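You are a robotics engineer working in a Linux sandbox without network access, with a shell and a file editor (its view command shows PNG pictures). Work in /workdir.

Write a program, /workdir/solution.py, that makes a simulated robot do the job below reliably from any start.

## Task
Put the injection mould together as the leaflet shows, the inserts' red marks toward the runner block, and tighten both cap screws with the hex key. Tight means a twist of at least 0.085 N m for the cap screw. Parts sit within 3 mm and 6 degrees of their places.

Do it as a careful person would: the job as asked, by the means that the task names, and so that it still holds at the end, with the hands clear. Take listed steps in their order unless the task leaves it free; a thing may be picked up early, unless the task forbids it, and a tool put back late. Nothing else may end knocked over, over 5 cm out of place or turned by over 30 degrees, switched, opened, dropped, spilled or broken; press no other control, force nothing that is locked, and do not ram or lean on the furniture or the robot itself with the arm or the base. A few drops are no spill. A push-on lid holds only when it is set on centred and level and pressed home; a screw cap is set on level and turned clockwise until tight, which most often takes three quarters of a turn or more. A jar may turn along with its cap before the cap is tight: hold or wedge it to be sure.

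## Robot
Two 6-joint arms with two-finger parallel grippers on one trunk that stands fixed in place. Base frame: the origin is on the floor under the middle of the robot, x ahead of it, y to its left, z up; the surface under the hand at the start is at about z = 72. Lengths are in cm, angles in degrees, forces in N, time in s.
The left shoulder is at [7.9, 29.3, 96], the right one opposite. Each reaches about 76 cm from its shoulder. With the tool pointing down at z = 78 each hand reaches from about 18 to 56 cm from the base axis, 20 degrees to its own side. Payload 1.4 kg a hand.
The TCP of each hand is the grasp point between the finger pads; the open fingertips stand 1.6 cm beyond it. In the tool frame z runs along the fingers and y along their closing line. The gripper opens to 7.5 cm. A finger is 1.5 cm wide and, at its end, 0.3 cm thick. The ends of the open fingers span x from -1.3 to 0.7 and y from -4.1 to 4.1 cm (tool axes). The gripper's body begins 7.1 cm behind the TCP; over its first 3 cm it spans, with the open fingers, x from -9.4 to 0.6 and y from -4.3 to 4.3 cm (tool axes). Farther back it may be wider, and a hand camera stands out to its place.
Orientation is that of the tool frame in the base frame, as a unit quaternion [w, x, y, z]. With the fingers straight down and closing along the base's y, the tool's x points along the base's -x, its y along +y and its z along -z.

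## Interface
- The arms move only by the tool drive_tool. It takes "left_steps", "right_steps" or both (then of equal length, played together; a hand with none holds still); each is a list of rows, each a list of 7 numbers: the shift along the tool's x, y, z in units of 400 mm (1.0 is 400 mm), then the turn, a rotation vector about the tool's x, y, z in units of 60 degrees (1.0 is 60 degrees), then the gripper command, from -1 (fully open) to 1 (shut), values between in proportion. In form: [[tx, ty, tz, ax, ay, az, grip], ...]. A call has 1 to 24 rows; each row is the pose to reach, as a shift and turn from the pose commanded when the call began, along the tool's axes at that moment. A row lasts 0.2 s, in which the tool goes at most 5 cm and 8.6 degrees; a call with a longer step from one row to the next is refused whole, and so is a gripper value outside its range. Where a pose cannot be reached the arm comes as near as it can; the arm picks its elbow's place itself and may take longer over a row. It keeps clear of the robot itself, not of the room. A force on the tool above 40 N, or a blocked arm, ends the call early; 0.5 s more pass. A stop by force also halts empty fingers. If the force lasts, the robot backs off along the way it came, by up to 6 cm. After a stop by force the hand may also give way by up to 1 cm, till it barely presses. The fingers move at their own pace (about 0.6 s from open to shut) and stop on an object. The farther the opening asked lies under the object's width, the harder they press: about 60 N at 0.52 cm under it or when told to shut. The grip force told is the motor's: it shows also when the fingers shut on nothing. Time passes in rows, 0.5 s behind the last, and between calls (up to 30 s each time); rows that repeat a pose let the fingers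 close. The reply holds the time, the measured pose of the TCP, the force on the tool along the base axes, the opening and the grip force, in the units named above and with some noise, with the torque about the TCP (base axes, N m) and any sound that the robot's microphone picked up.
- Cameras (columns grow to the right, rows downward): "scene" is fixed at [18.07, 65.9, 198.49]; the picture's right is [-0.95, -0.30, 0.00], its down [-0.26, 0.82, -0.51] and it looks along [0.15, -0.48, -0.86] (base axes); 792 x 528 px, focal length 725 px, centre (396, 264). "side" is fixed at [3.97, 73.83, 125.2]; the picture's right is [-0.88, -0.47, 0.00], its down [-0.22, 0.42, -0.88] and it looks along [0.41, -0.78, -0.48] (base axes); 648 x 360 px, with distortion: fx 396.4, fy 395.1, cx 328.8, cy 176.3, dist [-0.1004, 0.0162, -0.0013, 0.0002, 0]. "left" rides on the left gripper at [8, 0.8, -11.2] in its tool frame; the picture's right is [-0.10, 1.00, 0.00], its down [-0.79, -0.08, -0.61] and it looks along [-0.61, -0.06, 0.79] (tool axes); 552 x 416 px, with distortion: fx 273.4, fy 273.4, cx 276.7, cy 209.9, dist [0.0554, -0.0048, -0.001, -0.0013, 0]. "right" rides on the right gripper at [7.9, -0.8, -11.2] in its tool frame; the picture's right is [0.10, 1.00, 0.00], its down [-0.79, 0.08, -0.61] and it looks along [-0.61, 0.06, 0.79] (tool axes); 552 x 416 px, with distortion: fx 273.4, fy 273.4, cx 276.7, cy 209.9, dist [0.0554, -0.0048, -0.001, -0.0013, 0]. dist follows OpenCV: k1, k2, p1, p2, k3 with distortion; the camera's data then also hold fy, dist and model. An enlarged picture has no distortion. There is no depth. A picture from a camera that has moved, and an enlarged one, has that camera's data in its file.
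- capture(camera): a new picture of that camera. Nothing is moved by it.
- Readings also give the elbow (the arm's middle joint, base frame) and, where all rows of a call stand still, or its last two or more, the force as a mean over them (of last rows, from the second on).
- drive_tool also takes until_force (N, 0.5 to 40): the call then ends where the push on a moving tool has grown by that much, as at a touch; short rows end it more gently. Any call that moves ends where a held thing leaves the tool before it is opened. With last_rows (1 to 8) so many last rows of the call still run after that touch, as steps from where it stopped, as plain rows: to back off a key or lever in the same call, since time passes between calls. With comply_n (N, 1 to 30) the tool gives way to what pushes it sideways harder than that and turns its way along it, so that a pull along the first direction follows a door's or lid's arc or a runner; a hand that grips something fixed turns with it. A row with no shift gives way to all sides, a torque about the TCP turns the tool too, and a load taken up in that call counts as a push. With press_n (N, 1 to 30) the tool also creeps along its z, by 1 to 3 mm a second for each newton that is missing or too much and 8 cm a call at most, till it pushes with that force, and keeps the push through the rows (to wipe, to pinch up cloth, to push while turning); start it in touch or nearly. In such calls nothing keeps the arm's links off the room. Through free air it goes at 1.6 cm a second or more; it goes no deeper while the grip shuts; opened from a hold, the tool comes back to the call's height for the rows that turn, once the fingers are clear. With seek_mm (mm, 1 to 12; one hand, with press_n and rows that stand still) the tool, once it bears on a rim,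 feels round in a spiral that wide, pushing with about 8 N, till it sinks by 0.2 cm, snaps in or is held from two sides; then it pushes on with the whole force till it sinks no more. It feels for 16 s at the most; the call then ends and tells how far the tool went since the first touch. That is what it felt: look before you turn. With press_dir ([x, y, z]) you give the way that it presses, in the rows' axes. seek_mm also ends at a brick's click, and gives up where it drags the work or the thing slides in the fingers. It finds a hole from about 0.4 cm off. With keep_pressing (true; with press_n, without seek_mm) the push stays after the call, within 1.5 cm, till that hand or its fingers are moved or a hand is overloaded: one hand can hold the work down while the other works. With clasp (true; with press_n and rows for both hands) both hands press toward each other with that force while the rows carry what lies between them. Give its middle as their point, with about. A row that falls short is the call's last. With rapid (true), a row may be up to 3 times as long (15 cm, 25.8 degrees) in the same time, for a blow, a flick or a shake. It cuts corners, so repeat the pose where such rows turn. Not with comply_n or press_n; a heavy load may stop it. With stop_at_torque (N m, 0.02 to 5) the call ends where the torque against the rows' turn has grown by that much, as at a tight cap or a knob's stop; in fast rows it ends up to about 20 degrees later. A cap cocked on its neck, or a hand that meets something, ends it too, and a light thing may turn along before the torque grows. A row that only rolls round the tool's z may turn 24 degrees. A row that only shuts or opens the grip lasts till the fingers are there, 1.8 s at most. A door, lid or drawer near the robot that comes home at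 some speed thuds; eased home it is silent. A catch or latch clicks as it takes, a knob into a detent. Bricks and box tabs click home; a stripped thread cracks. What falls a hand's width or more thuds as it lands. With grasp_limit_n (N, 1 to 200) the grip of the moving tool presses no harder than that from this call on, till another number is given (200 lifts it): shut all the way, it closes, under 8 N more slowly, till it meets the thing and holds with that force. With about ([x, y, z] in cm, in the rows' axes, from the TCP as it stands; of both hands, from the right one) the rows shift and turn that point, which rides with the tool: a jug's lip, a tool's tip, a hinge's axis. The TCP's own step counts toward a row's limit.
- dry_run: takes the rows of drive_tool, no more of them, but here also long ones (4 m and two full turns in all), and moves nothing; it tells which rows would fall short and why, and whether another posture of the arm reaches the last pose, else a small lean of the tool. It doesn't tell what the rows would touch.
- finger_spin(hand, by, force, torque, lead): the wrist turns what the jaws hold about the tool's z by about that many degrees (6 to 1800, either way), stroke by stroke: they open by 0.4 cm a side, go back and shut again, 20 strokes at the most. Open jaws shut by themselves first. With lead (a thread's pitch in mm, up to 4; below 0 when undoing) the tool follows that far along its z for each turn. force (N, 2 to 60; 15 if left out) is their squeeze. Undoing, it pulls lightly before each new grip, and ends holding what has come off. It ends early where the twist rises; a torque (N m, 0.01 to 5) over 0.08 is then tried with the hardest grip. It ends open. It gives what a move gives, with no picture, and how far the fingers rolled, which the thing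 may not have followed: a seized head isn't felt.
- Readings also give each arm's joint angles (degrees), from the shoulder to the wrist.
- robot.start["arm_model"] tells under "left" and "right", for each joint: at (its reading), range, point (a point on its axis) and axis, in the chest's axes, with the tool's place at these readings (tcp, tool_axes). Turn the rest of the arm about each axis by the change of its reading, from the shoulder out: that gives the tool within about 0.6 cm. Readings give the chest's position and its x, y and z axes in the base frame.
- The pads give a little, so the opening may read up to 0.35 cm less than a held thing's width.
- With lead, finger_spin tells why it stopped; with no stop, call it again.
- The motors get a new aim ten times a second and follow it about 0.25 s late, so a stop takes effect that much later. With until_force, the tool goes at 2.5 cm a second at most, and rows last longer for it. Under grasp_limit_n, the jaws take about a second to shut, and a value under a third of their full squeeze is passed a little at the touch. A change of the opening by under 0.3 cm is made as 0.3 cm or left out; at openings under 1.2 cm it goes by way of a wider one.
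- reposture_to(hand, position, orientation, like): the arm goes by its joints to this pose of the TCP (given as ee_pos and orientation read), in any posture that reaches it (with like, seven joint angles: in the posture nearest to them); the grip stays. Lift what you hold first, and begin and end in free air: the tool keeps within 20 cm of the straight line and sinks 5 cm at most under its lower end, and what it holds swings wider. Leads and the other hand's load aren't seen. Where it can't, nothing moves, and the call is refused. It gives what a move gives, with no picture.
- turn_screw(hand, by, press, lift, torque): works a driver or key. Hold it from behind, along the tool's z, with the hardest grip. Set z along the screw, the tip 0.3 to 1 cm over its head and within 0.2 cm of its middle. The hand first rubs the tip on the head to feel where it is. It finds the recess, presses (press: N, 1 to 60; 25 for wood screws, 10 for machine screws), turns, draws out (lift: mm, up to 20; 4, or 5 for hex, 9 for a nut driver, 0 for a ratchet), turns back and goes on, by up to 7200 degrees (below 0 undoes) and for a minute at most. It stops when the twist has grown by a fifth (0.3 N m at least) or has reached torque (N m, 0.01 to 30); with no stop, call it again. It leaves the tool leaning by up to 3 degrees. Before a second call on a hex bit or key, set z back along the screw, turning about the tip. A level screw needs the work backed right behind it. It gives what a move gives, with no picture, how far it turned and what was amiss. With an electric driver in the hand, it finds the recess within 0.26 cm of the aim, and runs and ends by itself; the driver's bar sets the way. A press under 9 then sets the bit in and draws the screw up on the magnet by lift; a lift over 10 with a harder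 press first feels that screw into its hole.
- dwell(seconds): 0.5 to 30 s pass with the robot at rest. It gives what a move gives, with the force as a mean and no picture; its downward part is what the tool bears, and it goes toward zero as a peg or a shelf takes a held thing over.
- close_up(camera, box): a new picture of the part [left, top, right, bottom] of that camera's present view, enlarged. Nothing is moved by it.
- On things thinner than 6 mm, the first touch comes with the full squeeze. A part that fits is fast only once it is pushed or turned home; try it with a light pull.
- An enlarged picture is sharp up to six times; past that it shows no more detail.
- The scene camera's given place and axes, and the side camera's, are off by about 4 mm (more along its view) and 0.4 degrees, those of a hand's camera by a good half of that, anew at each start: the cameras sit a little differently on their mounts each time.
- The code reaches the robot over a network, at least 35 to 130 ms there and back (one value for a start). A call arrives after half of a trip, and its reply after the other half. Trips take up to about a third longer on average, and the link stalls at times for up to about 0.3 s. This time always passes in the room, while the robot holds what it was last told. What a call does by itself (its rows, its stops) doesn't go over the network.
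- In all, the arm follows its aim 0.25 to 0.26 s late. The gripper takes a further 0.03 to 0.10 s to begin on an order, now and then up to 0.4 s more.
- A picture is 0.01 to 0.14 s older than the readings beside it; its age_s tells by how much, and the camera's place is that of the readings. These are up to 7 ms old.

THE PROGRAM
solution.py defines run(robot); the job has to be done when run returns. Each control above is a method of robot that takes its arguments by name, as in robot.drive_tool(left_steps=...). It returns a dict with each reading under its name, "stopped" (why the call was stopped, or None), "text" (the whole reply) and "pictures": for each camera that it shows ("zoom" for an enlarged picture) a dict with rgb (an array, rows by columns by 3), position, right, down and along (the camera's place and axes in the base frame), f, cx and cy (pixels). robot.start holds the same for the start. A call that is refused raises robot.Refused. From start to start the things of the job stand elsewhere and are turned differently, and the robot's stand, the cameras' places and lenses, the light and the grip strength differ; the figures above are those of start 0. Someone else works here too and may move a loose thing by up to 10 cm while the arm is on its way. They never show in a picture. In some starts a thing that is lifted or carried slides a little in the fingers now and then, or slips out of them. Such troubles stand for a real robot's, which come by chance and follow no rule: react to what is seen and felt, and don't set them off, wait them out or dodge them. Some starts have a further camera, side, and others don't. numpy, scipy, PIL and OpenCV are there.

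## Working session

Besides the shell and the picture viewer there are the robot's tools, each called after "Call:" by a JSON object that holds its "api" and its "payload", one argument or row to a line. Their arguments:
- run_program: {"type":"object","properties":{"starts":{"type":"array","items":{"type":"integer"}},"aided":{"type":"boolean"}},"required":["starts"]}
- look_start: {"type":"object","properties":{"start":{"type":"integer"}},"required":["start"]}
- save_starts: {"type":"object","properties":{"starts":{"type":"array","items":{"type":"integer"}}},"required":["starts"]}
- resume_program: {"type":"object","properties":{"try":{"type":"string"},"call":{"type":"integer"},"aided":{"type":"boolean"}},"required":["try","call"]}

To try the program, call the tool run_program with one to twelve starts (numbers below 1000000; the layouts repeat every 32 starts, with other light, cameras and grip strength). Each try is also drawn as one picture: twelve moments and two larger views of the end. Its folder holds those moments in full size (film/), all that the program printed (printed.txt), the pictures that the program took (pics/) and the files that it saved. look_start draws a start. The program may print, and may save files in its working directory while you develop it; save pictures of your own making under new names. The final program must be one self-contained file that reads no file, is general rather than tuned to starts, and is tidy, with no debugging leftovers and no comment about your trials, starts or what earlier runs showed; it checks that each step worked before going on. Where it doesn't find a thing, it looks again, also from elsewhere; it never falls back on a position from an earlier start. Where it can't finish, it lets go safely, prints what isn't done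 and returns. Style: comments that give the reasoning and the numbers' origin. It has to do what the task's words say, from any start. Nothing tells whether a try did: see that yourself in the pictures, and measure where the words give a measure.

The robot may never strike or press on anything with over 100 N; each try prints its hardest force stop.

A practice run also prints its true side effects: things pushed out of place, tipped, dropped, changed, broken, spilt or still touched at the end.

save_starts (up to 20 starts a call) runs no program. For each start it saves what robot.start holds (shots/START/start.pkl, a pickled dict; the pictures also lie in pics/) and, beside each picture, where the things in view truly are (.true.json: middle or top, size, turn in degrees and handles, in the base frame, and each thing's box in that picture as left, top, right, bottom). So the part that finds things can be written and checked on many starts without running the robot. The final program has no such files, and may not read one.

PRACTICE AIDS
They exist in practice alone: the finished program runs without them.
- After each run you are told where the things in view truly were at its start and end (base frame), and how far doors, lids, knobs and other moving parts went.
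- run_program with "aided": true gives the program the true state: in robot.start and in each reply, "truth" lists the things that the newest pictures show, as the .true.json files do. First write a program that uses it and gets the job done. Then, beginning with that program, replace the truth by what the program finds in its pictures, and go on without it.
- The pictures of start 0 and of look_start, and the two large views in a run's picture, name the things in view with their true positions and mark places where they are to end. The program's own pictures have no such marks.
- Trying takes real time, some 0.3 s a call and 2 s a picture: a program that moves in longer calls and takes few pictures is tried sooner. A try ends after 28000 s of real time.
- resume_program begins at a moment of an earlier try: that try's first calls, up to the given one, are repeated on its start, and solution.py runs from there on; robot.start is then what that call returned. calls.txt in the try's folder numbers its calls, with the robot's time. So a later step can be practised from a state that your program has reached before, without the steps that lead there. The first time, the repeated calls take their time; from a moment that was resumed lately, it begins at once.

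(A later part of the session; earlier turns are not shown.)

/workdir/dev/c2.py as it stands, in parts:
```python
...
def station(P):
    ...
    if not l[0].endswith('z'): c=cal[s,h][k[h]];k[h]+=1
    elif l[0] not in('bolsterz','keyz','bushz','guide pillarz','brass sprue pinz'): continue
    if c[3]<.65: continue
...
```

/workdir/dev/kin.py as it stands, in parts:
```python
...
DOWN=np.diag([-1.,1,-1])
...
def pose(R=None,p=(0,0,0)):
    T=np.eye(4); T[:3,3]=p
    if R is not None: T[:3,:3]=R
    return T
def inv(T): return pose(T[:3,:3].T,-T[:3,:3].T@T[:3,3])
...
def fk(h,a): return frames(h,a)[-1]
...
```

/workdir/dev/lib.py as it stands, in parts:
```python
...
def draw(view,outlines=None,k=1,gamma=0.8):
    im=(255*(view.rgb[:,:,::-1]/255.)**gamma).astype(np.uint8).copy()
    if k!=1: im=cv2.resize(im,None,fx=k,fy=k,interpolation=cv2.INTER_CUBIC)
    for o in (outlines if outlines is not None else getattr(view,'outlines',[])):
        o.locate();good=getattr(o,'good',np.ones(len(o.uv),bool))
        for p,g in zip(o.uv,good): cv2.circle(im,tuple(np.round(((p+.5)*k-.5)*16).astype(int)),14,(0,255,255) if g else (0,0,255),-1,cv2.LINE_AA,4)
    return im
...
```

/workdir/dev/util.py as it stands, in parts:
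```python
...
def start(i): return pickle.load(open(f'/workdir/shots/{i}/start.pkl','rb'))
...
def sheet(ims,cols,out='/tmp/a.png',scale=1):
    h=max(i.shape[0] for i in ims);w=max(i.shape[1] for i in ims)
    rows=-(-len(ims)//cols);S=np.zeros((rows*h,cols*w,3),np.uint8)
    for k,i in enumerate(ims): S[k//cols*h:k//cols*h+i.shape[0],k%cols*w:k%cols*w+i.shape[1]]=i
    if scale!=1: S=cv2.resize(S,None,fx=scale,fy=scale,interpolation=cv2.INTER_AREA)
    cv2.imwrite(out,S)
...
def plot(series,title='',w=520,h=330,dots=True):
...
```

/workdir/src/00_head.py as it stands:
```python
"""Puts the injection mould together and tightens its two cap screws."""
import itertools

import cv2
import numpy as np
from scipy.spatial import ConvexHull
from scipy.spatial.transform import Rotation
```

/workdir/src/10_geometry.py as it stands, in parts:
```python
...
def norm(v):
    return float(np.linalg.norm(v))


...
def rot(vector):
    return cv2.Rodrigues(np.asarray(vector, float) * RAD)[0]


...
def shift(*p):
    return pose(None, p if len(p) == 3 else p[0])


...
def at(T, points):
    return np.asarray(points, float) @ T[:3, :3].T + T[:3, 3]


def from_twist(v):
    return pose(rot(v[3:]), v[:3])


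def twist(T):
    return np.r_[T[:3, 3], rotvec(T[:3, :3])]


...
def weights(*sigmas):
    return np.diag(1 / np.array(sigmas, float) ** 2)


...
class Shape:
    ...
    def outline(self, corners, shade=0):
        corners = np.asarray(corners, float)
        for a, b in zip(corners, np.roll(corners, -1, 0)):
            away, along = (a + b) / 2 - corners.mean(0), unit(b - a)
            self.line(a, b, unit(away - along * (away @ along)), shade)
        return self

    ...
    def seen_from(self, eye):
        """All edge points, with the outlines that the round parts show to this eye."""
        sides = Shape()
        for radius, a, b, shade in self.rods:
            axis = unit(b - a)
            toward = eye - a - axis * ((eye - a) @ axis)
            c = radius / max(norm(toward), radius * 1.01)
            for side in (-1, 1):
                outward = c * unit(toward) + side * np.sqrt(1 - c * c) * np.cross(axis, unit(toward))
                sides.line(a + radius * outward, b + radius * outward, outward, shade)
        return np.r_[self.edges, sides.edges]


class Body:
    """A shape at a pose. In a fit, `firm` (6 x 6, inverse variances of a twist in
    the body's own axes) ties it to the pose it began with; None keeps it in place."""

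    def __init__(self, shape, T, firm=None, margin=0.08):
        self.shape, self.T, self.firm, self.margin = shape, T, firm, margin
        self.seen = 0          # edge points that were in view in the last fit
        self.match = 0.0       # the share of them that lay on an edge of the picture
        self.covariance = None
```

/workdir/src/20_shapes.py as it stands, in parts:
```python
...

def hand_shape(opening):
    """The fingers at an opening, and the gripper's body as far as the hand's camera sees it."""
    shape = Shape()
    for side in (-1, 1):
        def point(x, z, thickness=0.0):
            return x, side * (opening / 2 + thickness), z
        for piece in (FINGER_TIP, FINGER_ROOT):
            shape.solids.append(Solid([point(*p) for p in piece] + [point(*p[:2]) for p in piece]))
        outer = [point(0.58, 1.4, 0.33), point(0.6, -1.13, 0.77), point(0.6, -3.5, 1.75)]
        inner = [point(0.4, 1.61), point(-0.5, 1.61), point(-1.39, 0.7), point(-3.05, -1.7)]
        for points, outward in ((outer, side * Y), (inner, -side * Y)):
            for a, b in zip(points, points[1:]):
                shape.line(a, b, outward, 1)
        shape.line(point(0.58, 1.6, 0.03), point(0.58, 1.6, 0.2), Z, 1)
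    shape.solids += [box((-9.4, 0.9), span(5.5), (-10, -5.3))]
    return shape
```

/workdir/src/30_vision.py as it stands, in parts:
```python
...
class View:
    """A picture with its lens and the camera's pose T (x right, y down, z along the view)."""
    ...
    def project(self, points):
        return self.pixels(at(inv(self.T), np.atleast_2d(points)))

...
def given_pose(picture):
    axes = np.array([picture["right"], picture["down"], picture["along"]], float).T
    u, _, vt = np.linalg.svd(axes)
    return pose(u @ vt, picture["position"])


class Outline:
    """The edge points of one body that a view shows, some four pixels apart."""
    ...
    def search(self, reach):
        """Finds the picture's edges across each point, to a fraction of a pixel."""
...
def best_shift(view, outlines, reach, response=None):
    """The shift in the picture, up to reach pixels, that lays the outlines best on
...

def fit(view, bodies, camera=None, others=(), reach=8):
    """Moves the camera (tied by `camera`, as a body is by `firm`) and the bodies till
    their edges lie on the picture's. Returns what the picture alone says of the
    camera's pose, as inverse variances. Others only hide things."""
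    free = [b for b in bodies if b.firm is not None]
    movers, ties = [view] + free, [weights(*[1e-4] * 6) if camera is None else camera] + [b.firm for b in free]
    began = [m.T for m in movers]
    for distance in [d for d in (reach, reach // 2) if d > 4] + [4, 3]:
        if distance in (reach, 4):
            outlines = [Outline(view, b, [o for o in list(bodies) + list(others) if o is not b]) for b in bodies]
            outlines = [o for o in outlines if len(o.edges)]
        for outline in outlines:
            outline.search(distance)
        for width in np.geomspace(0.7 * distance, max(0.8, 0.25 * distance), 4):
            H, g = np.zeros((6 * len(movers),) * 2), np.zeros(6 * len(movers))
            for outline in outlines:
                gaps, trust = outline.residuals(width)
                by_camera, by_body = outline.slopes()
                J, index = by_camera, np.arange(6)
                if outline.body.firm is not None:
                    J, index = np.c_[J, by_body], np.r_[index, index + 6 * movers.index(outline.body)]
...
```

View /tmp/a.png

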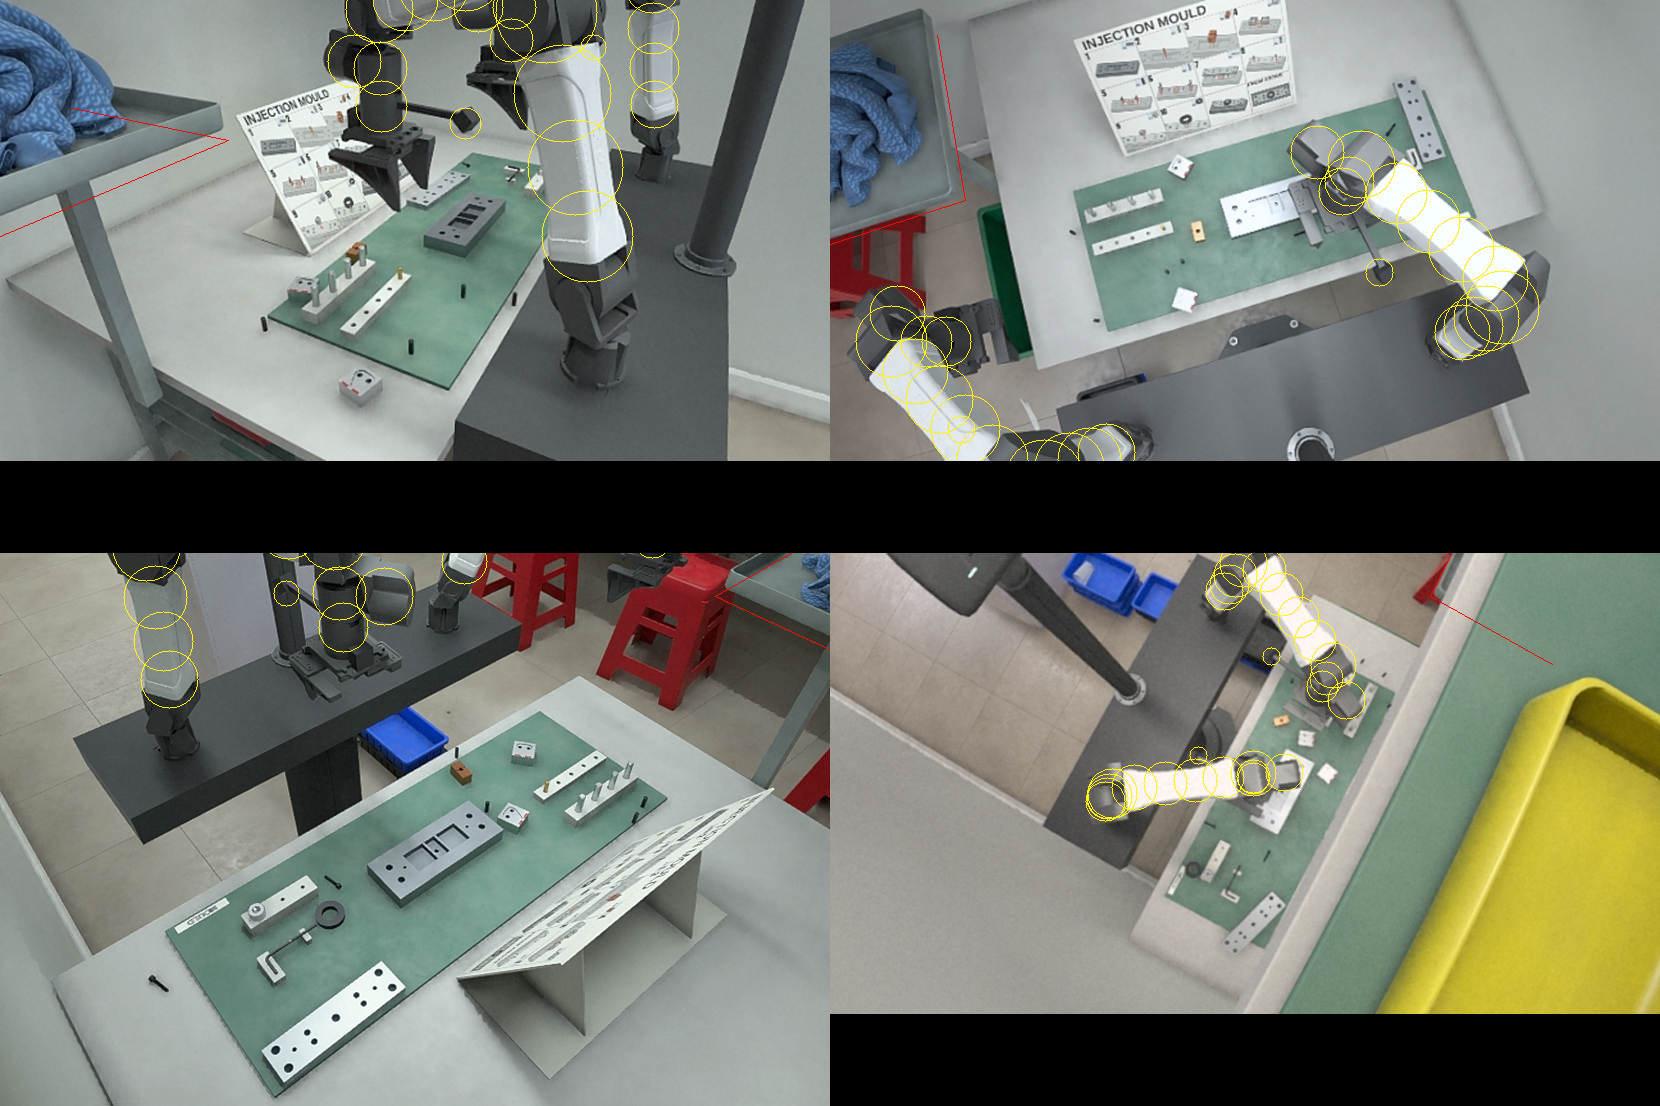

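```bash
cd /workdir && cat > src/40_arm.py <<'E'
# ---------------------------------------------------------------- one arm

# The chain of robot.start["arm_model"] in closed form. Joints: 0 turns the shoulder,
# 1 and 2 lift upper arm and forearm, 3 and 4 pitch and yaw the wrist, 5 rolls the hand.
UPPER_ARM, FOREARM, FOREARM_RISE, WRIST_DROP = 26.4, 24.5, 6.0, 7.4
TCP_FROM_WRIST = pose(DOWN, (-4.4, 0, -16.63))
JOINT_AXES = (2, 1, 1, 1, 0, 2)
LOWEST = np.array([-120, -60, 19, -86, -86, -116.0])    # the elbow is straight at 14
HIGHEST = np.array([120, 110, 170, 86, 86, 116.0])

# Friction keeps a sliding joint this far (degrees) behind its aim. A joint at rest is
# moved finely by a jerk of one row: it goes JERK_GAIN of what that exceeds JERK_FLOOR by.
FRICTION = np.array([0.5, 1.45, 1.0, 1.4, 1.2, 1.0])
JERK_FLOOR = np.array([0.7, 2.1, 1.4, 1.7, 1.6, 1.15])
JERK_GAIN = np.array([0.3, 0.35, 0.5, 0.35, 0.22, 0.35])
ROW_UNITS = np.array([40, 40, 40, 60, 60, 60.0])
# What the arm's fitted errors leave unexplained (cm, degrees), and the way over which it changes.
LOCAL_ERROR, LOCAL_RANGE = np.array([0.12] * 3 + [0.25] * 3), 25.0


def links(side, q):
    """The frames of the six links and of the tool, in the base frame."""
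    offsets = [(6, 30 * side, 96), (2, 0, 0), (0, 0, UPPER_ARM), (FOREARM, 0, FOREARM_RISE), (0, 0, -WRIST_DROP), (0, 0, 0)]
    frames = [np.eye(4)]
    for axis, angle, offset in zip(JOINT_AXES, q - (0, 0, 90, 90, 0, 0), offsets):
        frames.append(frames[-1] @ pose(rot(angle * np.eye(3)[axis]), offset))
    return frames[1:] + [frames[-1] @ TCP_FROM_WRIST]


def joints_for(side, T):
    """The joint angles, elbow up, for tool poses in the base frame; nan out of reach."""
    wrist = T @ inv(TCP_FROM_WRIST)
    R, (x, y, z) = wrist[..., :3, :3], np.moveaxis(wrist[..., :3, 3] - (6, 30 * side, 96), -1, 0)
    swivel = np.arctan2(y, x)
    c, s = np.cos(swivel)[..., None], np.sin(swivel)[..., None]
    ahead, across = c * R[..., 0, :] + s * R[..., 1, :], c * R[..., 1, :] - s * R[..., 0, :]
    pitch = np.arctan2(ahead[..., 2], R[..., 2, 2])
    x, z = np.hypot(x, y) - 2 + WRIST_DROP * np.sin(pitch), z + WRIST_DROP * np.cos(pitch)
    forearm = np.hypot(FOREARM, FOREARM_RISE)
    c = (x * x + z * z - UPPER_ARM ** 2 - forearm ** 2) / (2 * UPPER_ARM * forearm)
    bend = np.arccos(np.where(np.abs(c) <= 1, c, np.nan))
    lift = np.arctan2(x, z) - np.arctan2(forearm * np.sin(bend), UPPER_ARM + forearm * c)
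    elbow = bend + np.arctan2(FOREARM_RISE, FOREARM)
    return np.stack([swivel, lift, elbow, pitch + np.pi - lift - elbow, np.arcsin(np.clip(-across[..., 2], -1, 1)),
                     np.arctan2(across[..., 0], across[..., 1])], -1) / RAD


def leeway(q):
    """Degrees to the nearest joint's limit, below 0 where a pose is out of reach."""
    return np.nan_to_num(np.minimum(q - LOWEST, HIGHEST - q).min(-1), nan=-90)


def slopes(function, size):
    """How each of a function's arguments twists the pose that it returns."""
    back = inv(function(np.zeros(size)))
    return np.array([twist(back @ function(step)) / 0.01 for step in 0.01 * np.eye(size)]).T


class Arm:
    """Drives one arm, and keeps track of where its tool truly is in the station's frame.

    The motors' readings are some degrees off. A Kalman filter, fed by the hand's camera,
    holds the robot's place at the station, an offset for each joint, and a local remainder.
    """

    def __init__(self, robot, name):
        self.robot, self.name, self.side = robot, name, 1 if name == "left" else -1
        self.read(robot.start)
        self.mount = inv(self.flange(self.q)) @ given_pose(robot.start["pictures"][name])
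        self.base, self.offsets, self.local = np.eye(4), np.zeros(6), np.zeros(6)
        self.doubt = np.diag(np.r_[2, 2, 0.4, 0.6, 0.6, 1.5, 1, 1.5, 2, 3, 3, 3.5, LOCAL_ERROR] ** 2)
        self.seen_at = self.q
        self.aim, self.grip = None, -1.0
        self.floor = np.array([JERK_FLOOR, JERK_FLOOR])     # for jerks down and up; learnt in use
        self.held, self.grasp = None, None                  # a part, and its pose in the tool's frame

    # ---- where the arm is

    def read(self, reply):
        self.reply = reply
        angles, side = reply[self.name + "_joint angles"], self.side
        q = np.array([-side * angles[0], angles[1], angles[3], angles[4], side * (angles[5] - 90), side * angles[6]])
        # The angles come in tenths of a degree; the TCP's reading is finer.
        T = self.flange(q)
        J = T[:3, :3] @ slopes(lambda d: self.flange(q + d), 6)[:3]
        gap = np.array(reply[self.name + "_ee_pos"]) - T[:3, 3]
        self.q = q + J.T @ np.linalg.solve(J @ J.T + 0.15 * np.eye(3), gap)
        self.opening = reply[self.name + "_opening"]

    def flange(self, q):
        """The tool's pose as the robot reckons it."""
        return links(self.side, q)[-1]

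    def tool(self, q=None, change=np.zeros(18)):
        """The tool's true pose, now or at other readings."""
        q = self.q if q is None else q
        shoulder = shift(6, 30 * self.side, 96)
        base = self.base @ shoulder @ from_twist(change[:6]) @ inv(shoulder)
        return base @ self.flange(q + self.offsets + change[6:12]) @ from_twist(self.local + change[12:])

    def joints(self, T):
        """The readings at which the tool truly is at T (one pose or many)."""
        return joints_for(self.side, inv(self.base) @ T @ inv(from_twist(self.local))) - self.offsets

    def camera(self):
        return self.tool() @ self.mount

    def camera_doubt(self):
        """The covariance of the camera's pose, and how the filter's state moves that pose."""
        moved = twist(inv(self.flange(self.seen_at)) @ self.flange(self.q))
        fade = np.exp(-(norm(moved[:3]) + 0.25 * norm(moved[3:])) / LOCAL_RANGE)
        self.seen_at = self.q
        self.local = self.local * fade
        scale = np.r_[np.ones(12), np.full(6, fade)]
        self.doubt = self.doubt * np.outer(scale, scale)
        self.doubt[12:, 12:] += np.diag(LOCAL_ERROR ** 2) * (1.01 - fade ** 2)
        H = slopes(lambda change: self.tool(change=change) @ self.mount, 18)
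        return H @ self.doubt @ H.T, H

    def correct(self, seen, information, covariance, H):
        """Takes in a camera pose that was fitted with this covariance as its tie."""
        gain = self.doubt @ H.T @ np.linalg.inv(covariance)
        change = gain @ twist(inv(self.camera()) @ seen)
        after = np.linalg.inv(np.linalg.inv(covariance) + information / 2)
        self.doubt = self.doubt - gain @ (covariance - after) @ gain.T
        shoulder = shift(6, 30 * self.side, 96)
        self.base = self.base @ shoulder @ from_twist(change[:6]) @ inv(shoulder)
        self.offsets = self.offsets + change[6:12]
        self.local = twist(inv(self.base @ self.flange(self.q + self.offsets)) @ seen @ inv(self.mount))

    # ---- driving

    def call(self, control, **arguments):
        """One of the robot's own routines; afterwards its aim is no longer known."""
        self.read(getattr(self.robot, control)(**arguments))
        self.aim = None
        return self.reply

    def relax(self):
        """Sets the aim to where the arm stands. Rows count from the aim, so it has to be known."""
        T, aim = self.flange(self.q), self.q
        x, y, z, w = Rotation.from_matrix(T[:3, :3]).as_quat().tolist()
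        self.call("reposture_to", hand=self.name, position=T[:3, 3].tolist(), orientation=[w, x, y, z],
                  like=self.reply[self.name + "_joint angles"])
        self.aim = aim

    def drive(self, aims, **options):
        """Plays joint aims, a row each, or more where a step is too long. False if it was stopped."""
        if self.aim is None:
            self.relax()
        limit = (3 if options.get("rapid") else 1) * np.array([4.7, 8.2])
        rows = [self.aim]
        for aim in aims:
            step = twist(inv(self.flange(rows[-1])) @ self.flange(aim))
            parts = int(max(norm(step[:3]) / limit[0], norm(step[3:]) / limit[1])) + 1
            rows += list(np.linspace(rows[-1], aim, parts + 1)[1:])
        for k in range(1, len(rows), 24):
            back = inv(self.flange(self.aim))
            steps = [[*(twist(back @ self.flange(q)) / ROW_UNITS).tolist(), self.grip] for q in rows[k:k + 24]]
            self.read(self.robot.drive_tool(**{self.name + "_steps": steps}, **options))
            self.aim = rows[k:k + 24][-1]
            if self.reply["stopped"]:
                self.aim = None
                return False
        return True

    def follow(self, path, **options):
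        """Goes along a path of joint angles, each joint's aim ahead by its friction."""
        path = np.array([self.q] + list(path))
        way = np.sign(np.diff(path, axis=0)) * (np.abs(path - path[0]).max(0) > 0.1)
        aims = path[1:] + way * FRICTION
        return self.drive([*aims, aims[-1], path[-1]], **options)

    def line(self, T, step):
        """Joint angles along the straight line to T, a step (cm) apart."""
        begin = self.tool()
        change = twist(inv(begin) @ T)
        n = int(max(norm(change[:3]), norm(change[3:]) / 4) / step) + 1
        return self.joints(np.array([begin @ from_twist(change * k / n) for k in range(1, n + 1)]))

    def jerk(self, change, rest=0.0):
        """Moves the joints by about so much. Rest is added to the aim that they are left with."""
        before = self.q
        up, used = (change > 0).astype(int), np.abs(change) > 0.012
        size = (self.floor[up, range(6)] + np.minimum(np.abs(change), 0.45) / JERK_GAIN) * used * np.sign(change)
        self.drive([before + size, before + change + rest], rapid=True)
        return size, self.q - before

    def settle(self, T, point=(0, 0, 1.5), within=0.03, degrees=0.5, tries=10):
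        """Brings a point of the tool to where it is at T, and the tool's axes nearly so."""
        tip = shift(point)
        tolerance = np.array([within] * 3 + [degrees] * 3)
        for _ in range(tries):
            error = twist(inv(self.tool() @ tip) @ T @ tip) / tolerance
            if max(norm(error[:3]), norm(error[3:])) < 1:
                return True
            J = slopes(lambda d: self.tool(self.q + d) @ tip, 6) / tolerance[:, None]
            # The wrist's joints make the finest steps, so they are preferred.
            change = np.linalg.solve(J.T @ J + weights(0.4, 0.4, 0.3, 1, 1, 1), J.T @ error)
            size, moved = self.jerk(change)
            short = (np.minimum(np.abs(change), 0.45) - moved * np.sign(change)) / JERK_GAIN
            short += 0.1 * (np.abs(moved) < 0.015)
            self.floor[(change > 0).astype(int), range(6)] += 0.5 * np.clip(short, -0.6, 0.6) * (size != 0)
        return False

    def set_grip(self, opening, **options):
        self.grip = float(np.clip(1 - opening / 3.75, -1, 1))
        if self.aim is None:
            self.relax()
        return self.drive([self.aim], **options)

    # ---- looking

    def picture(self, points=None, border=1.0):
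        """A picture of the hand's camera, enlarged round some points if they are given."""
        if points is None:
            picture = self.robot.capture(camera=self.name)["pictures"][self.name]
        else:
            whole = View(self.robot.start["pictures"][self.name], self.camera())
            uv, size = whole.project(points), np.array([whole.width, whole.height])
            extent = uv.max(0) - uv.min(0) + 2 * border * whole.scale(np.mean(points, 0))
            half = size / 2 * np.clip((extent / size).max(), 1 / 6, 1)
            middle = np.clip((uv.max(0) + uv.min(0)) / 2, half, size - half)
            corners = np.r_[middle - half, middle + half].round().astype(int).tolist()
            picture = self.robot.close_up(camera=self.name, box=corners)["pictures"]["zoom"]
        view = View(picture, self.camera())
        view.hiders = [Body(hand_shape(round(self.opening, 1)), inv(self.mount), margin=0.12)]
        return view
E
sed -i 's/^def hand_shape(opening):/@functools.lru_cache(None)\ndef hand_shape(opening):/' src/20_shapes.py
sed -i 's/^import itertools/import functools\nimport itertools/' src/00_head.py
cat > /tmp/v.py <<'E'
from lib import *
import kin
q=np.array([20,40,80,50,10,-30.]);print(np.abs(links(-1,q)[-1]-kin.fk('right',q)).max(),joints_for(-1,links(-1,q)[-1]),joints_for(1,np.array([links(1,q)[-1],shift(100,0,0)])))
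t=time.time()
for i in range(1000): links(1,q)
print(time.time()-t)
E
./p /tmp/v.py; head -20 runs/009_start10/calls.txt
```

```text
0.0 [ 20.  40.  80.  50.  10. -30.] [[ 20.    40.    80.    50.    10.   -30.  ]
 [-18.51    nan    nan    nan  -0.   -18.51]]
0.06560015678405762
1 0.8 s reposture_to
2 1.5 s reposture_to
3 3.3 s drive_tool
4 5.6 s drive_tool
5 5.7 s capture
6 5.7 s close_up
7 6.7 s drive_tool
8 8.4 s drive_tool
9 8.4 s capture
10 8.5 s close_up
11 9.5 s drive_tool
12 12.4 s drive_tool
13 12.5 s capture
14 12.5 s close_up
15 13.5 s drive_tool
16 17.4 s drive_tool
17 17.5 s capture
18 17.6 s close_up
19 18.5 s drive_tool
20 23.5 s drive_tool
```

```bash
cd /workdir && cat >> src/30_vision.py <<'E'


def pixel_doubt(view, outline, covariance, of_body=False):
    """How many pixels an outline may be off (one sigma), given the doubt of the camera or the body."""
    outline.direction = outline.normal
    J = outline.slopes()[int(of_body)]
    return float(np.sqrt(((J @ covariance) * J).sum(1)).max())


def aim_camera(view, bodies, covariance, others):
    """Fits the camera to bodies of known place. Returns what the picture tells of its pose,
    or None where too little of them was found."""
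    outlines = [Outline(view, b, [o for o in bodies + others if o is not b]) for b in bodies]
    outlines = [o for o in outlines if len(o.edges)]
    if sum(len(o.edges) for o in outlines) < 25:
        return None
    reach = 4 + 2.5 * max(pixel_doubt(view, o, covariance) for o in outlines)
    expected, tie = view.T, np.linalg.inv(covariance)
    if reach > 10:
        du, dv = best_shift(view, outlines, min(reach, 90))[0]
        J = np.concatenate([o.slopes()[0] for o in outlines])
        gaps = np.concatenate([o.normal for o in outlines]) @ (du, dv)
        view.T = expected @ from_twist(np.linalg.solve(J.T @ J / 100 + tie, J.T @ gaps / 100))
    information = fit(view, bodies, tie, others, int(min(reach, 12)), expected)
    good = sum(b.seen * b.match for b in bodies)
    if good < 20 or good < 0.45 * sum(b.seen for b in bodies):
        view.T = expected
        return None
    return information
E
python3 - <<'E'
p='/workdir/src/30_vision.py';s=open(p).read()
s=s.replace("def fit(view, bodies, camera=None, others=(), reach=8):","def fit(view, bodies, camera=None, others=(), reach=8, expected=None):")
s=s.replace("    began = [m.T for m in movers]\n","    began = [view.T if expected is None else expected] + [b.expected for b in free]\n")
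s=s.replace("        for outline in outlines:\n            outline.search(distance)","        for outline in outlines:\n            outline.search(distance)")
open(p,'w').write(s)
p='/workdir/src/10_geometry.py';s=open(p).read()
s=s.replace("ties it to the pose it began with; None keeps it in place.","ties it to the expected pose; None keeps it in place.")
s=s.replace("self.shape, self.T, self.firm, self.margin = shape, T, firm, margin\n","self.shape, self.T, self.firm, self.margin = shape, T, firm, margin\n        self.expected = T\n")
open(p,'w').write(s)
E
cat > src/50_bench.py <<'E'
# ---------------------------------------------------------------- the bench

class Bench:
    def __init__(self, robot):
        self.robot = robot
        self.arms = [Arm(robot, "left"), Arm(robot, "right")]
        self.mat, self.racks, self.bolster = (Body(s(), np.eye(4)) for s in (mat_shape, racks_shape, bolster_shape))
        self.fixtures = [self.mat, self.racks, self.bolster]
        self.parts = []

    def measure_mount(self, arm):
        """The camera sits some millimetres off its given place; the fingertips show where."""
        arm.set_grip(3.2)
        fingers = Body(hand_shape(round(arm.opening, 2)), np.eye(4))
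        view = arm.picture(at(arm.tool(), [(0.6, -2.4, 1.6), (0.6, 2.4, 1.6), (0.6, 0, -2.5)]), 0.6)
        view.T, view.hiders = arm.mount, []
        if aim_camera(view, [fingers], np.diag([0.25, 0.25, 0.35, 0.2, 0.2, 0.2]) ** 2, []) is None or fingers.match < 0.7:
            return False
        arm.mount = view.T
        return True

    def look(self, arm, points=None, border=1.0):
        """Takes a picture, and sets the arm's pose right by what it shows of the station."""
        covariance, H = arm.camera_doubt()
        view = arm.picture(points, border)
        if arm.held is not None:
            view.hiders.append(Body(arm.held.shape, inv(arm.mount) @ arm.grasp, margin=0.15))
        others = [p for p in self.parts if p.T is not None and p is not arm.held]
        information = aim_camera(view, self.fixtures, covariance, others)
        view.located = information is not None
        if view.located:
            arm.correct(view.T, information, covariance, H)
        return view
E
cat > dev/rec.py <<'E'
# dev: helpers for experiments on the robot
from lib import *
import os
def truth_origin(robot):
    b=[t for t in robot.start['truth'] if t['name']=='brass sprue pin'][0]['centre'];return np.array([b[0]-2,b[1]-25.1,72.8])
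_n=[0]
def snap(view,tag,extra=()):
    os.makedirs('dbg',exist_ok=True);_n[0]+=1
    im=draw(view,list(getattr(view,'outlines',[]))+list(extra));cv2.putText(im,f'{_n[0]} {tag}',(4,410),0,.45,(0,255,0),1,cv2.LINE_AA)
    cv2.imwrite(f'dbg/{_n[0]:04d}_{tag.split()[0]}.jpg',im)
def travel(arm,T,lift=0):
    q=arm.joints(T);assert leeway(q)>0,q
    return arm.follow(np.linspace(arm.q,q,int(np.abs(q-arm.q).max()/4)+2)[1:])
def begin(robot):
    b=Bench(robot);O=truth_origin(robot)
    for a in b.arms: a.base=shift(-O)
    for a in b.arms: travel(a,shift(-O)@pose(rot(-20*a.side*Z)@DOWN,(27,30*a.side,94)));print('mount',b.measure_mount(a),twist(a.mount))
    return b,O
E
cat > solution.py <<'E'
import sys; sys.path.insert(0,'/workdir/dev')
from rec import *
def run(robot):
    b,O=begin(robot);rng=np.random.default_rng(1);log=[]
    a=b.arms[1]
    orig=a.jerk
    def jerk(change,rest=0.):
        q=a.q;r=orig(change,rest);log.append(('jerk',q,change,*r));return r
    a.jerk=jerk
    for i in range(14):
        yaw=rng.uniform(-50,90);T=pose(rot(yaw*Z)@DOWN,(rng.uniform(-3,3),rng.uniform(-9,9),7.))
        if leeway(a.joints(shift(0,0,3)@T))<2: continue
        travel(a,shift(0,0,3)@T);v=b.look(a);snap(v,'wide')
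        e0=a.tool()[:3,3]-T[:3,3]-[0,0,3]
        a.follow(a.line(T,[.25,.5,1.][i%3]));e1=twist(inv(T)@a.tool());log.append(('line',a.joints(T),a.q))
        n=len(log);t=a.reply['time'];ok=a.settle(T,within=.02);e2=twist(inv(T)@a.tool())
        pts=at(a.tool(),[(0,0,5.5)]);p0=a.tool()@shift(0,0,4);v=b.look(a,pts,4);d=twist(inv(p0)@a.tool()@shift(0,0,4));snap(v,'zoom')
        print(i,e0,'line',e1[:3],'settle',ok,len(log)-n,e2[:3].round(3),'vis',d)
        if i%3==0:
          for k in range(5):
            T2=a.tool()@shift(*rng.uniform(-.2,.2,3));n=len(log);ok=a.settle(T2,within=.02);p0=a.tool()@shift(0,0,4);v=b.look(a,pts,4);d=twist(inv(p0)@a.tool()@shift(0,0,4))
            print('     small',ok,len(log)-n,'vis mm',d[:3]*10,d[3:])
    print(a.floor,a.offsets,twist(a.base))
    pickle.dump(log,open('log.pkl','wb'))
E
```

```text
(no output)
```

Call:
{"api": "run_program", "payload": {
  "starts": [0,10],
  "aided": true
}}

```text
start 0: the program ran to its end; ended at 462 s after 457 calls; force stops 0; side effects: none; picture: runs/010_start0/film.png
truly, at the start (base frame, cm): guide pillar middle [49.0, 24.5, 76.0], turned -90.0 degrees; guide pillar middle [49.0, 20.0, 76.0], turned -90.0 degrees; guide pillar middle [49.0, 15.5, 76.0], turned -90.0 degrees; guide pillar middle [49.0, 11.0, 76.0], turned -90.0 degrees; brass sprue pin middle [41.5, 10.6, 74.9], turned -90.0 degrees; runner block middle [53.2, 7.0, 74.0], turned -175.0 degrees; cavity insert middle [34.0, 34.3, 73.2], turned -102.0 degrees; cavity insert middle [54.4, 21.2, 74.0], turned -73.0 degrees; core pin middle [30.2, 8.7, 74.1], turned 115.0 degrees; core pin middle [54.7, 30.9, 73.3], turned -41.0 degrees; core pin middle [31.3, 25.0, 74.1], turned -170.0 degrees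; core pin middle [22.0, 5.7, 73.3], turned 125.0 degrees; mould plate middle [52.6, -28.0, 73.5], turned 85.0 degrees; sprue bush middle [32.0, -45.0, 75.4], turned -90.0 degrees; locating ring middle [28.1, -63.5, 72.5], turned 159.0 degrees; cap screw middle [54.1, -47.0, 73.2], turned 37.0 degrees
truly, at the end (base frame, cm): guide pillar middle [49.0, 24.5, 76.0], turned -90.0 degrees; guide pillar middle [49.0, 20.0, 76.0], turned -90.0 degrees; guide pillar middle [49.0, 15.5, 76.0], turned -90.0 degrees; guide pillar middle [49.0, 11.0, 76.0], turned -90.0 degrees; brass sprue pin middle [41.5, 10.6, 74.9], turned -90.0 degrees; runner block middle [53.2, 7.0, 74.0], turned -175.0 degrees; cavity insert middle [34.0, 34.3, 73.2], turned -102.0 degrees; cavity insert middle [54.4, 21.2, 74.0], turned -73.0 degrees; core pin middle [30.2, 8.7, 74.1], turned 115.0 degrees; core pin middle [54.7, 30.9, 73.3], turned -41.0 degrees; core pin middle [31.3, 25.0, 74.1], turned -170.0 degrees; core pin middle [22.0, 5.7, 73.3], turned 125.0 degrees; mould plate middle [52.6, -28.0, 73.5], turned 85.0 degrees; sprue bush middle [32.0, -45.0, 75.4], turned -90.0 degrees; locating ring middle [28.1, -63.5, 72.5], turned 159.0 degrees; cap screw middle [54.1, -47.0, 73.2], turned 37.0 degrees
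  small False 10 vis mm [ 0.83 -0.49 -0.22] [0.04 0.   0.07]
     small False 10 vis mm [-0.42  0.42  0.14] [-0.01  0.01 -0.03]
4 [ 0.31 -0.13  0.07] line [ 0.09 -0.04 -0.03] settle False 10 [ 0.09 -0.05 -0.03] vis [ 0.01  0.04  0.03  0.08 -0.06  0.27]
5 [ 0.51 -0.3  -0.57] line [ 0.1  -0.09 -0.  ] settle False 10 [-0.08 -0.09  0.01] vis [ 0.08  0.22 -0.05 -0.22  0.34 -0.28]
6 [ 0.11 -0.11 -0.68] line [-0.05 -0.02 -0.07] settle False 10 [-0.01  0.    0.01] vis [ 0.11  0.02 -0.01  0.06  0.05  0.12]
     small False 10 vis mm [-0.51 -0.26  0.04] [ 0.04  0.   -0.01]
     small False 10 vis mm [1.09 0.56 0.33] [ 0.05  0.03 -0.08]
     small False 10 vis mm [-0.93 -0.28 -0.39] [-0.05 -0.    0.1 ]
     small False 10 vis mm [0.21 0.4  0.06] [ 0.   -0.   -0.04]
     small False 10 vis mm [0.38 0.14 0.13] [ 0.01  0.   -0.06]
7 [ 0.11  0.1  -0.27] line [ 0.03 -0.06 -0.14] settle True 6 [ 0.01 -0.01 -0.01] vis [ 0.02 -0.03  0.02  0.04  0.02  0.02]
8 [ 0.23 -0.13 -0.15] line [0.3  0.26 0.01] settle False 10 [-0.06 -0.05 -0.08] vis [-0.09  0.04  0.05  0.1  -0.01 -0.2 ]
9 [ 0.15 -0.14  0.07] line [ 0.09 -0.16 -0.15] settle False 10 [ 0.   -0.02 -0.02] vis [-0.08  0.11  0.06  0.12  0.05 -0.03]
     small False 10 vis mm [ 0.78 -0.45  0.1 ] [0.02 0.03 0.04]
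     small False 10 vis mm [ 0.55 -0.43  0.05] [0.01 0.   0.12]
     small False 10 vis mm [-0.6   0.13 -0.03] [-0.03 -0.07  0.01]
     small True 9 vis mm [-0.2   0.65 -0.17] [-0.03 -0.01 -0.08]
     small False 10 vis mm [ 0.33 -0.27  0.16] [0.01 0.03 0.  ]
10 [ 0.03 -0.11 -0.13] line [ 0.12 -0.01 -0.14] settle True 6 [-0.   -0.02 -0.  ] vis [-0.01  0.09  0.06  0.28  0.07  0.04]
11 [-0.1   0.03 -0.35] line [ 0.16 -0.29 -0.02] settle False 10 [-0.01  0.03  0.01] vis [ 0.   -0.06 -0.    0.06  0.12  0.22]
12 [ 0.31  0.03 -0.06] line [-0.   -0.08 -0.11] settle False 10 [0.06 0.05 0.02] vis [ 0.02 -0.02  0.02  0.12  0.18  0.18]
     small False 10 vis mm [-0.24 -0.21  0.04] [ 0.07  0.06 -0.01]
     small False 10 vis mm [ 0.83  0.46 -0.06] [ 0.02  0.04 -0.05]
     small False 10 vis mm [-0.5  -0.28 -0.04] [0.01 0.01 0.03]
     small False 10 vis mm [-0.51 -0.15 -0.23] [-0.04 -0.01  0.03]
     small False 10 vis mm [0.83 0.73 0.09] [ 0.    0.01 -0.07]
13 [-0.03 -0.16 -0.18] line [ 0.09  0.04 -0.06] settle False 10 [ 0.03 -0.08 -0.01] vis [-0.05  0.16  0.05  0.26  0.07 -0.25]
[[0.51 2.67 1.51 2.   1.21 1.6 ]
 [0.73 2.35 0.77 1.25 1.06 1.37]] [ 0.01 -2.91  1.81  0.71  2.58 -5.16] [-40.35  10.52 -73.46  -2.     1.15  -0.11]

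start 10: the program ran to its end; ended at 403 s after 405 calls; force stops 0; side effects: none; picture: runs/010_start10/film.png
truly, at the start (base frame, cm): guide pillar middle [54.0, 29.5, 76.0], turned -90.0 degrees; guide pillar middle [54.0, 25.0, 76.0], turned -90.0 degrees; guide pillar middle [54.0, 20.5, 76.0], turned -90.0 degrees; guide pillar middle [54.0, 16.0, 76.0], turned -90.0 degrees; brass sprue pin middle [46.5, 15.6, 74.9], turned -90.0 degrees; runner block middle [43.6, 8.6, 74.0], turned -94.0 degrees; cavity insert middle [30.1, 15.4, 74.0], turned 55.0 degrees; cavity insert middle [59.0, 8.3, 74.0], turned 44.0 degrees; core pin middle [31.5, 35.0, 73.3], turned 129.0 degrees; core pin middle [37.2, 17.5, 74.1], turned 23.0 degrees; core pin middle [38.4, 13.7, 74.1], turned 18.0 degrees; core pin middle [51.9, 35.5, 73.3], turned -141.0 degrees; mould plate middle [54.5, -47.8, 73.5], turned -2.0 degrees; sprue bush middle [37.0, -40.0, 75.4], turned -90.0 degrees; locating ring middle [36.8, -25.9, 73.3], turned -113.0 degrees; cap screw middle [36.9, -13.2, 73.2], turned 92.0 degrees
truly, at the end (base frame, cm): guide pillar middle [54.0, 29.5, 76.0], turned -90.0 degrees; guide pillar middle [54.0, 25.0, 76.0], turned -90.0 degrees; guide pillar middle [54.0, 20.5, 76.0], turned -90.0 degrees; guide pillar middle [54.0, 16.0, 76.0], turned -90.0 degrees; brass sprue pin middle [46.5, 15.6, 74.9], turned -90.0 degrees; runner block middle [43.6, 8.6, 74.0], turned -94.0 degrees; cavity insert middle [30.1, 15.4, 74.0], turned 55.0 degrees; cavity insert middle [59.0, 8.3, 74.0], turned 44.0 degrees; core pin middle [31.5, 35.0, 73.3], turned 129.0 degrees; core pin middle [37.2, 17.5, 74.1], turned 23.0 degrees; core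 pin middle [38.4, 13.7, 74.1], turned 18.0 degrees; core pin middle [51.9, 35.5, 73.3], turned -141.0 degrees; mould plate middle [54.5, -47.8, 73.5], turned -2.0 degrees; sprue bush middle [37.0, -40.0, 75.4], turned -90.0 degrees; locating ring middle [36.8, -25.9, 73.3], turned -113.0 degrees; cap screw middle [36.9, -13.2, 73.2], turned 92.0 degrees
-0.02 -0.02]
     small True 2 vis mm [ 0.61 -0.23  0.09] [-0.01  0.01  0.06]
     small False 10 vis mm [-0.56  0.1  -0.1 ] [ 0.   -0.04 -0.07]
4 [ 0.1  -0.06  0.18] line [ 0.02 -0.09 -0.17] settle False 10 [-0.06  0.03 -0.09] vis [ 0.04  0.1   0.07  0.17 -0.03 -0.14]
5 [-0.14 -0.01 -0.38] line [ 0.25 -0.09 -0.03] settle False 10 [0.08 0.08 0.09] vis [-0.05 -0.1  -0.08 -0.18  0.14 -0.01]
6 [-0.31 -0.04 -0.87] line [ 0.08  0.08 -0.12] settle True 8 [-0.02  0.   -0.  ] vis [ 0.04 -0.02 -0.03  0.11 -0.07  0.02]
     small False 10 vis mm [0.64 0.27 0.15] [ 0.03 -0.02 -0.05]
     small False 10 vis mm [-0.78 -0.31 -0.28] [ 0.02 -0.03  0.01]
     small True 7 vis mm [-0.46 -0.17  0.14] [-0.03  0.01  0.08]
     small True 9 vis mm [0.78 0.3  0.05] [ 0.01  0.01 -0.04]
     small False 10 vis mm [-0.36  0.1  -0.12] [-0.01 -0.04  0.02]
7 [0.23 0.08 0.29] line [-0.04  0.06 -0.23] settle False 10 [-0.01  0.03  0.01] vis [ 0.03  0.02  0.04  0.04  0.09 -0.14]
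8 [ 0.04 -0.17 -0.5 ] line [ 0.07  0.01 -0.08] settle False 10 [ 0.02  0.01 -0.01] vis [-0.07  0.07 -0.03  0.03  0.   -0.26]
9 [ 0.15 -0.03  0.21] line [-0.   -0.04 -0.17] settle False 10 [-0.01  0.02 -0.01] vis [ 0.08 -0.01  0.05  0.05  0.03  0.06]
     small False 10 vis mm [-0.24  0.11 -0.01] [ 0.01 -0.01  0.01]
     small True 4 vis mm [ 0.33  0.02 -0.03] [-0.02  0.01 -0.02]
     small True 4 vis mm [ 0.38 -0.31  0.05] [-0.01  0.    0.03]
     small True 3 vis mm [-0.02 -0.11  0.01] [0.   0.   0.04]
     small True 9 vis mm [-1.02  0.72 -0.27] [-0.02 -0.04 -0.1 ]
10 [-0.25 -0.23 -0.45] line [-0.07  0.07 -0.1 ] settle False 10 [ 0.01  0.01 -0.01] vis [ 0.05 -0.07  0.01  0.19  0.05  0.11]
11 [-0.43  0.12 -0.42] line [ 0.07 -0.17  0.03] settle True 5 [ 0.    0.01 -0.  ] vis [-0.12 -0.01 -0.03  0.03  0.09  0.15]
12 [-0.01  0.17  0.01] line [ 0.06  0.07 -0.19] settle False 10 [ 0.05 -0.06  0.06] vis [-0.05 -0.03  0.    0.18  0.14  0.06]
     small True 7 vis mm [ 0.4  -0.21  0.07] [0.06 0.09 0.02]
     small True 4 vis mm [0.07 0.24 0.2 ] [-0.01  0.03  0.01]
     small True 7 vis mm [ 0.41 -0.01 -0.26] [ 0.03  0.01 -0.05]
     small True 4 vis mm [-0.49 -0.04  0.2 ] [-0.   -0.01  0.04]
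     small True 7 vis mm [ 0.16 -0.17 -0.1 ] [0.01 0.03 0.03]
13 [-0.18 -0.43 -0.66] line [ 0.14 -0.05 -0.01] settle False 10 [0.11 0.04 0.04] vis [-0.09  0.13 -0.01  0.18 -0.02 -0.15]
[[0.56 3.56 1.38 1.74 1.51 1.5 ]
 [1.2  2.15 1.23 1.44 0.86 1.33]] [ 0.   -0.15  1.17 -0.06  0.42  2.25] [-43.31   9.32 -72.72  -0.08  -0.36   0.  ]
```

```bash
cd /workdir && cat > /tmp/v.py <<'E'
from lib import *
L=[]
for s in(0,10): L.append([l for l in pickle.load(open(f'/workdir/runs/010_start{s}/log.pkl','rb')) if l[0]=='jerk'])
ims=[]
for j in range(6):
    ims.append(plot([([l[3][j] for l in K],[l[4][j] for l in K],0) for K in L],f'j{j} moved vs size'))
for j in (1,2,3):
    ims.append(plot([([l[2][j] for l in K],[l[4][j] for l in K],0) for K in L],f'j{j} moved vs want'))
sheet(ims,3)
for l in L[0][40:62]: print(l[2],l[3],l[4])
E
./p /tmp/v.py
```

```text
[ 0.13 -0.09 -0.05  0.03  0.08 -0.12] [ 1.25 -3.39 -1.38  1.91  0.94 -1.94] [ 0.07  0.   -0.03  0.07  0.09 -0.1 ]
[ 0.07 -0.08 -0.05 -0.01 -0.03 -0.04] [ 1.15 -3.53 -1.4  -2.05 -0.96 -1.75] [ 0.13 -0.09  0.02 -0.19 -0.09 -0.1 ]
[-0.03 -0.02 -0.02  0.13 -0.01  0.03] [-0.78 -3.35 -1.41  2.13 -0.76  1.32] [-0.03 -0.01 -0.    0.1  -0.01  0.  ]
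[-0.15 -0.04 -0.03 -0.01 -0.09  0.14] [-1.18 -3.48 -1.51 -0.   -1.16  1.73] [-0.   -0.13  0.01 -0.08 -0.   -0.  ]
[-0.15  0.06 -0.    0.03 -0.09  0.14] [-1.47  2.51 -0.    1.88 -1.39  1.99] [-0.11  0.04  0.01  0.09 -0.    0.2 ]
[-0.06  0.03 -0.02 -0.06 -0.03 -0.01] [-1.24  2.44 -1.57 -1.92 -1.36 -1.58] [-0.    0.44 -0.58 -0.03 -0.   -0.2 ]
[-0.06 -0.1   0.05  0.48 -0.04  0.14] [-1.38 -3.53  1.4   3.   -1.52  1.9 ] [-0.04  0.01  0.04  0.43  0.02  0.19]
[-0.03 -0.11  0.01  0.05 -0.03 -0.01] [-1.3  -3.74  0.    1.88 -1.63 -0.  ] [-0.04 -0.07  0.01 -0.01 -0.02  0.01]
[ 0.01 -0.05  0.03  0.04  0.01 -0.01] [ 0.   -3.65  1.37  1.98  0.   -1.31] [-0.07  0.01 -0.01  0.08  0.01 -0.1 ]
[ 0.07 -0.06  0.02 -0.03  0.02  0.07] [ 1.04 -3.8   1.45 -1.87  0.63  1.64] [ 0.05 -0.31  0.52 -0.18 -0.02  0.1 ]
[ 0.03 -0.02 -0.05 -0.3   0.02 -0.01] [ 0.93 -3.4  -1.33 -2.43  0.74 -0.  ] [ 0.07 -0.01 -0.02 -0.41  0.03 -0.01]
[-0.03 -0.02 -0.02  0.1  -0.03 -0.01] [-1.28 -3.47 -1.3   2.1  -1.67 -0.  ] [-0.24 -0.09  0.01 -0.1  -0.02  0.  ]
[0.16 0.04 0.01 0.17 0.08 0.  ] [1.31 2.19 0.   2.58 0.98 0.  ] [0.26 0.01 0.11 0.1  0.08 0.  ]
[ 0.1   0.06 -0.05 -0.45  0.04 -0.1 ] [ 0.94  2.35 -1.45 -2.7   0.77 -1.43] [ 0.14 -0.01  0.01 -0.68  0.02 -0.  ]
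[-0.02  0.04 -0.01  0.17 -0.03 -0.1 ] [-0.93  2.43 -1.48  2.69 -1.71 -1.61] [-0.1   0.    0.01  0.11 -0.2  -0.2 ]
[ 0.08  0.04 -0.02  0.07  0.17  0.06] [ 0.82  2.53 -1.57  2.5   1.42  1.55] [ 0.08  0.01 -0.02  0.18  0.09 -0.  ]
[ 0.02  0.04 -0.03 -0.07  0.06  0.06] [ 0.6   2.62 -1.59 -1.33  1.09  1.67] [-0.02  0.37 -0.41 -0.09 -0.    0.1 ]
[ 0.03 -0.1   0.02  0.39  0.09  0.01] [ 0.7  -3.61  1.14  3.27  1.42  1.49] [ 0.08 -0.08 -0.01  0.68 -0.01 -0.  ]
[-0.03 -0.01 -0.01 -0.25  0.05 -0.01] [-0.84 -3.39 -0.   -1.81  1.52 -0.  ] [-0.07 -0.    0.02 -0.08  0.11  0.  ]
[ 0.02 -0.02 -0.01 -0.2  -0.01  0.  ] [ 0.58 -3.48 -0.   -1.9  -1.32  0.  ] [-0.01 -0.07  0.   -0.12 -0.11 -0.  ]
[ 0.03  0.03  0.02 -0.11  0.07 -0.  ] [ 0.71  2.31  1.22 -1.75  1.49 -0.  ] [-0.1   0.07  0.01  0.03  0.1   0.  ]
[ 0.1  -0.03 -0.   -0.12  0.03  0.01] [ 1.15 -3.42 -0.   -1.99  1.24  1.55] [ 0.19 -0.01 -0.01 -0.11 -0.   -0.  ]
```

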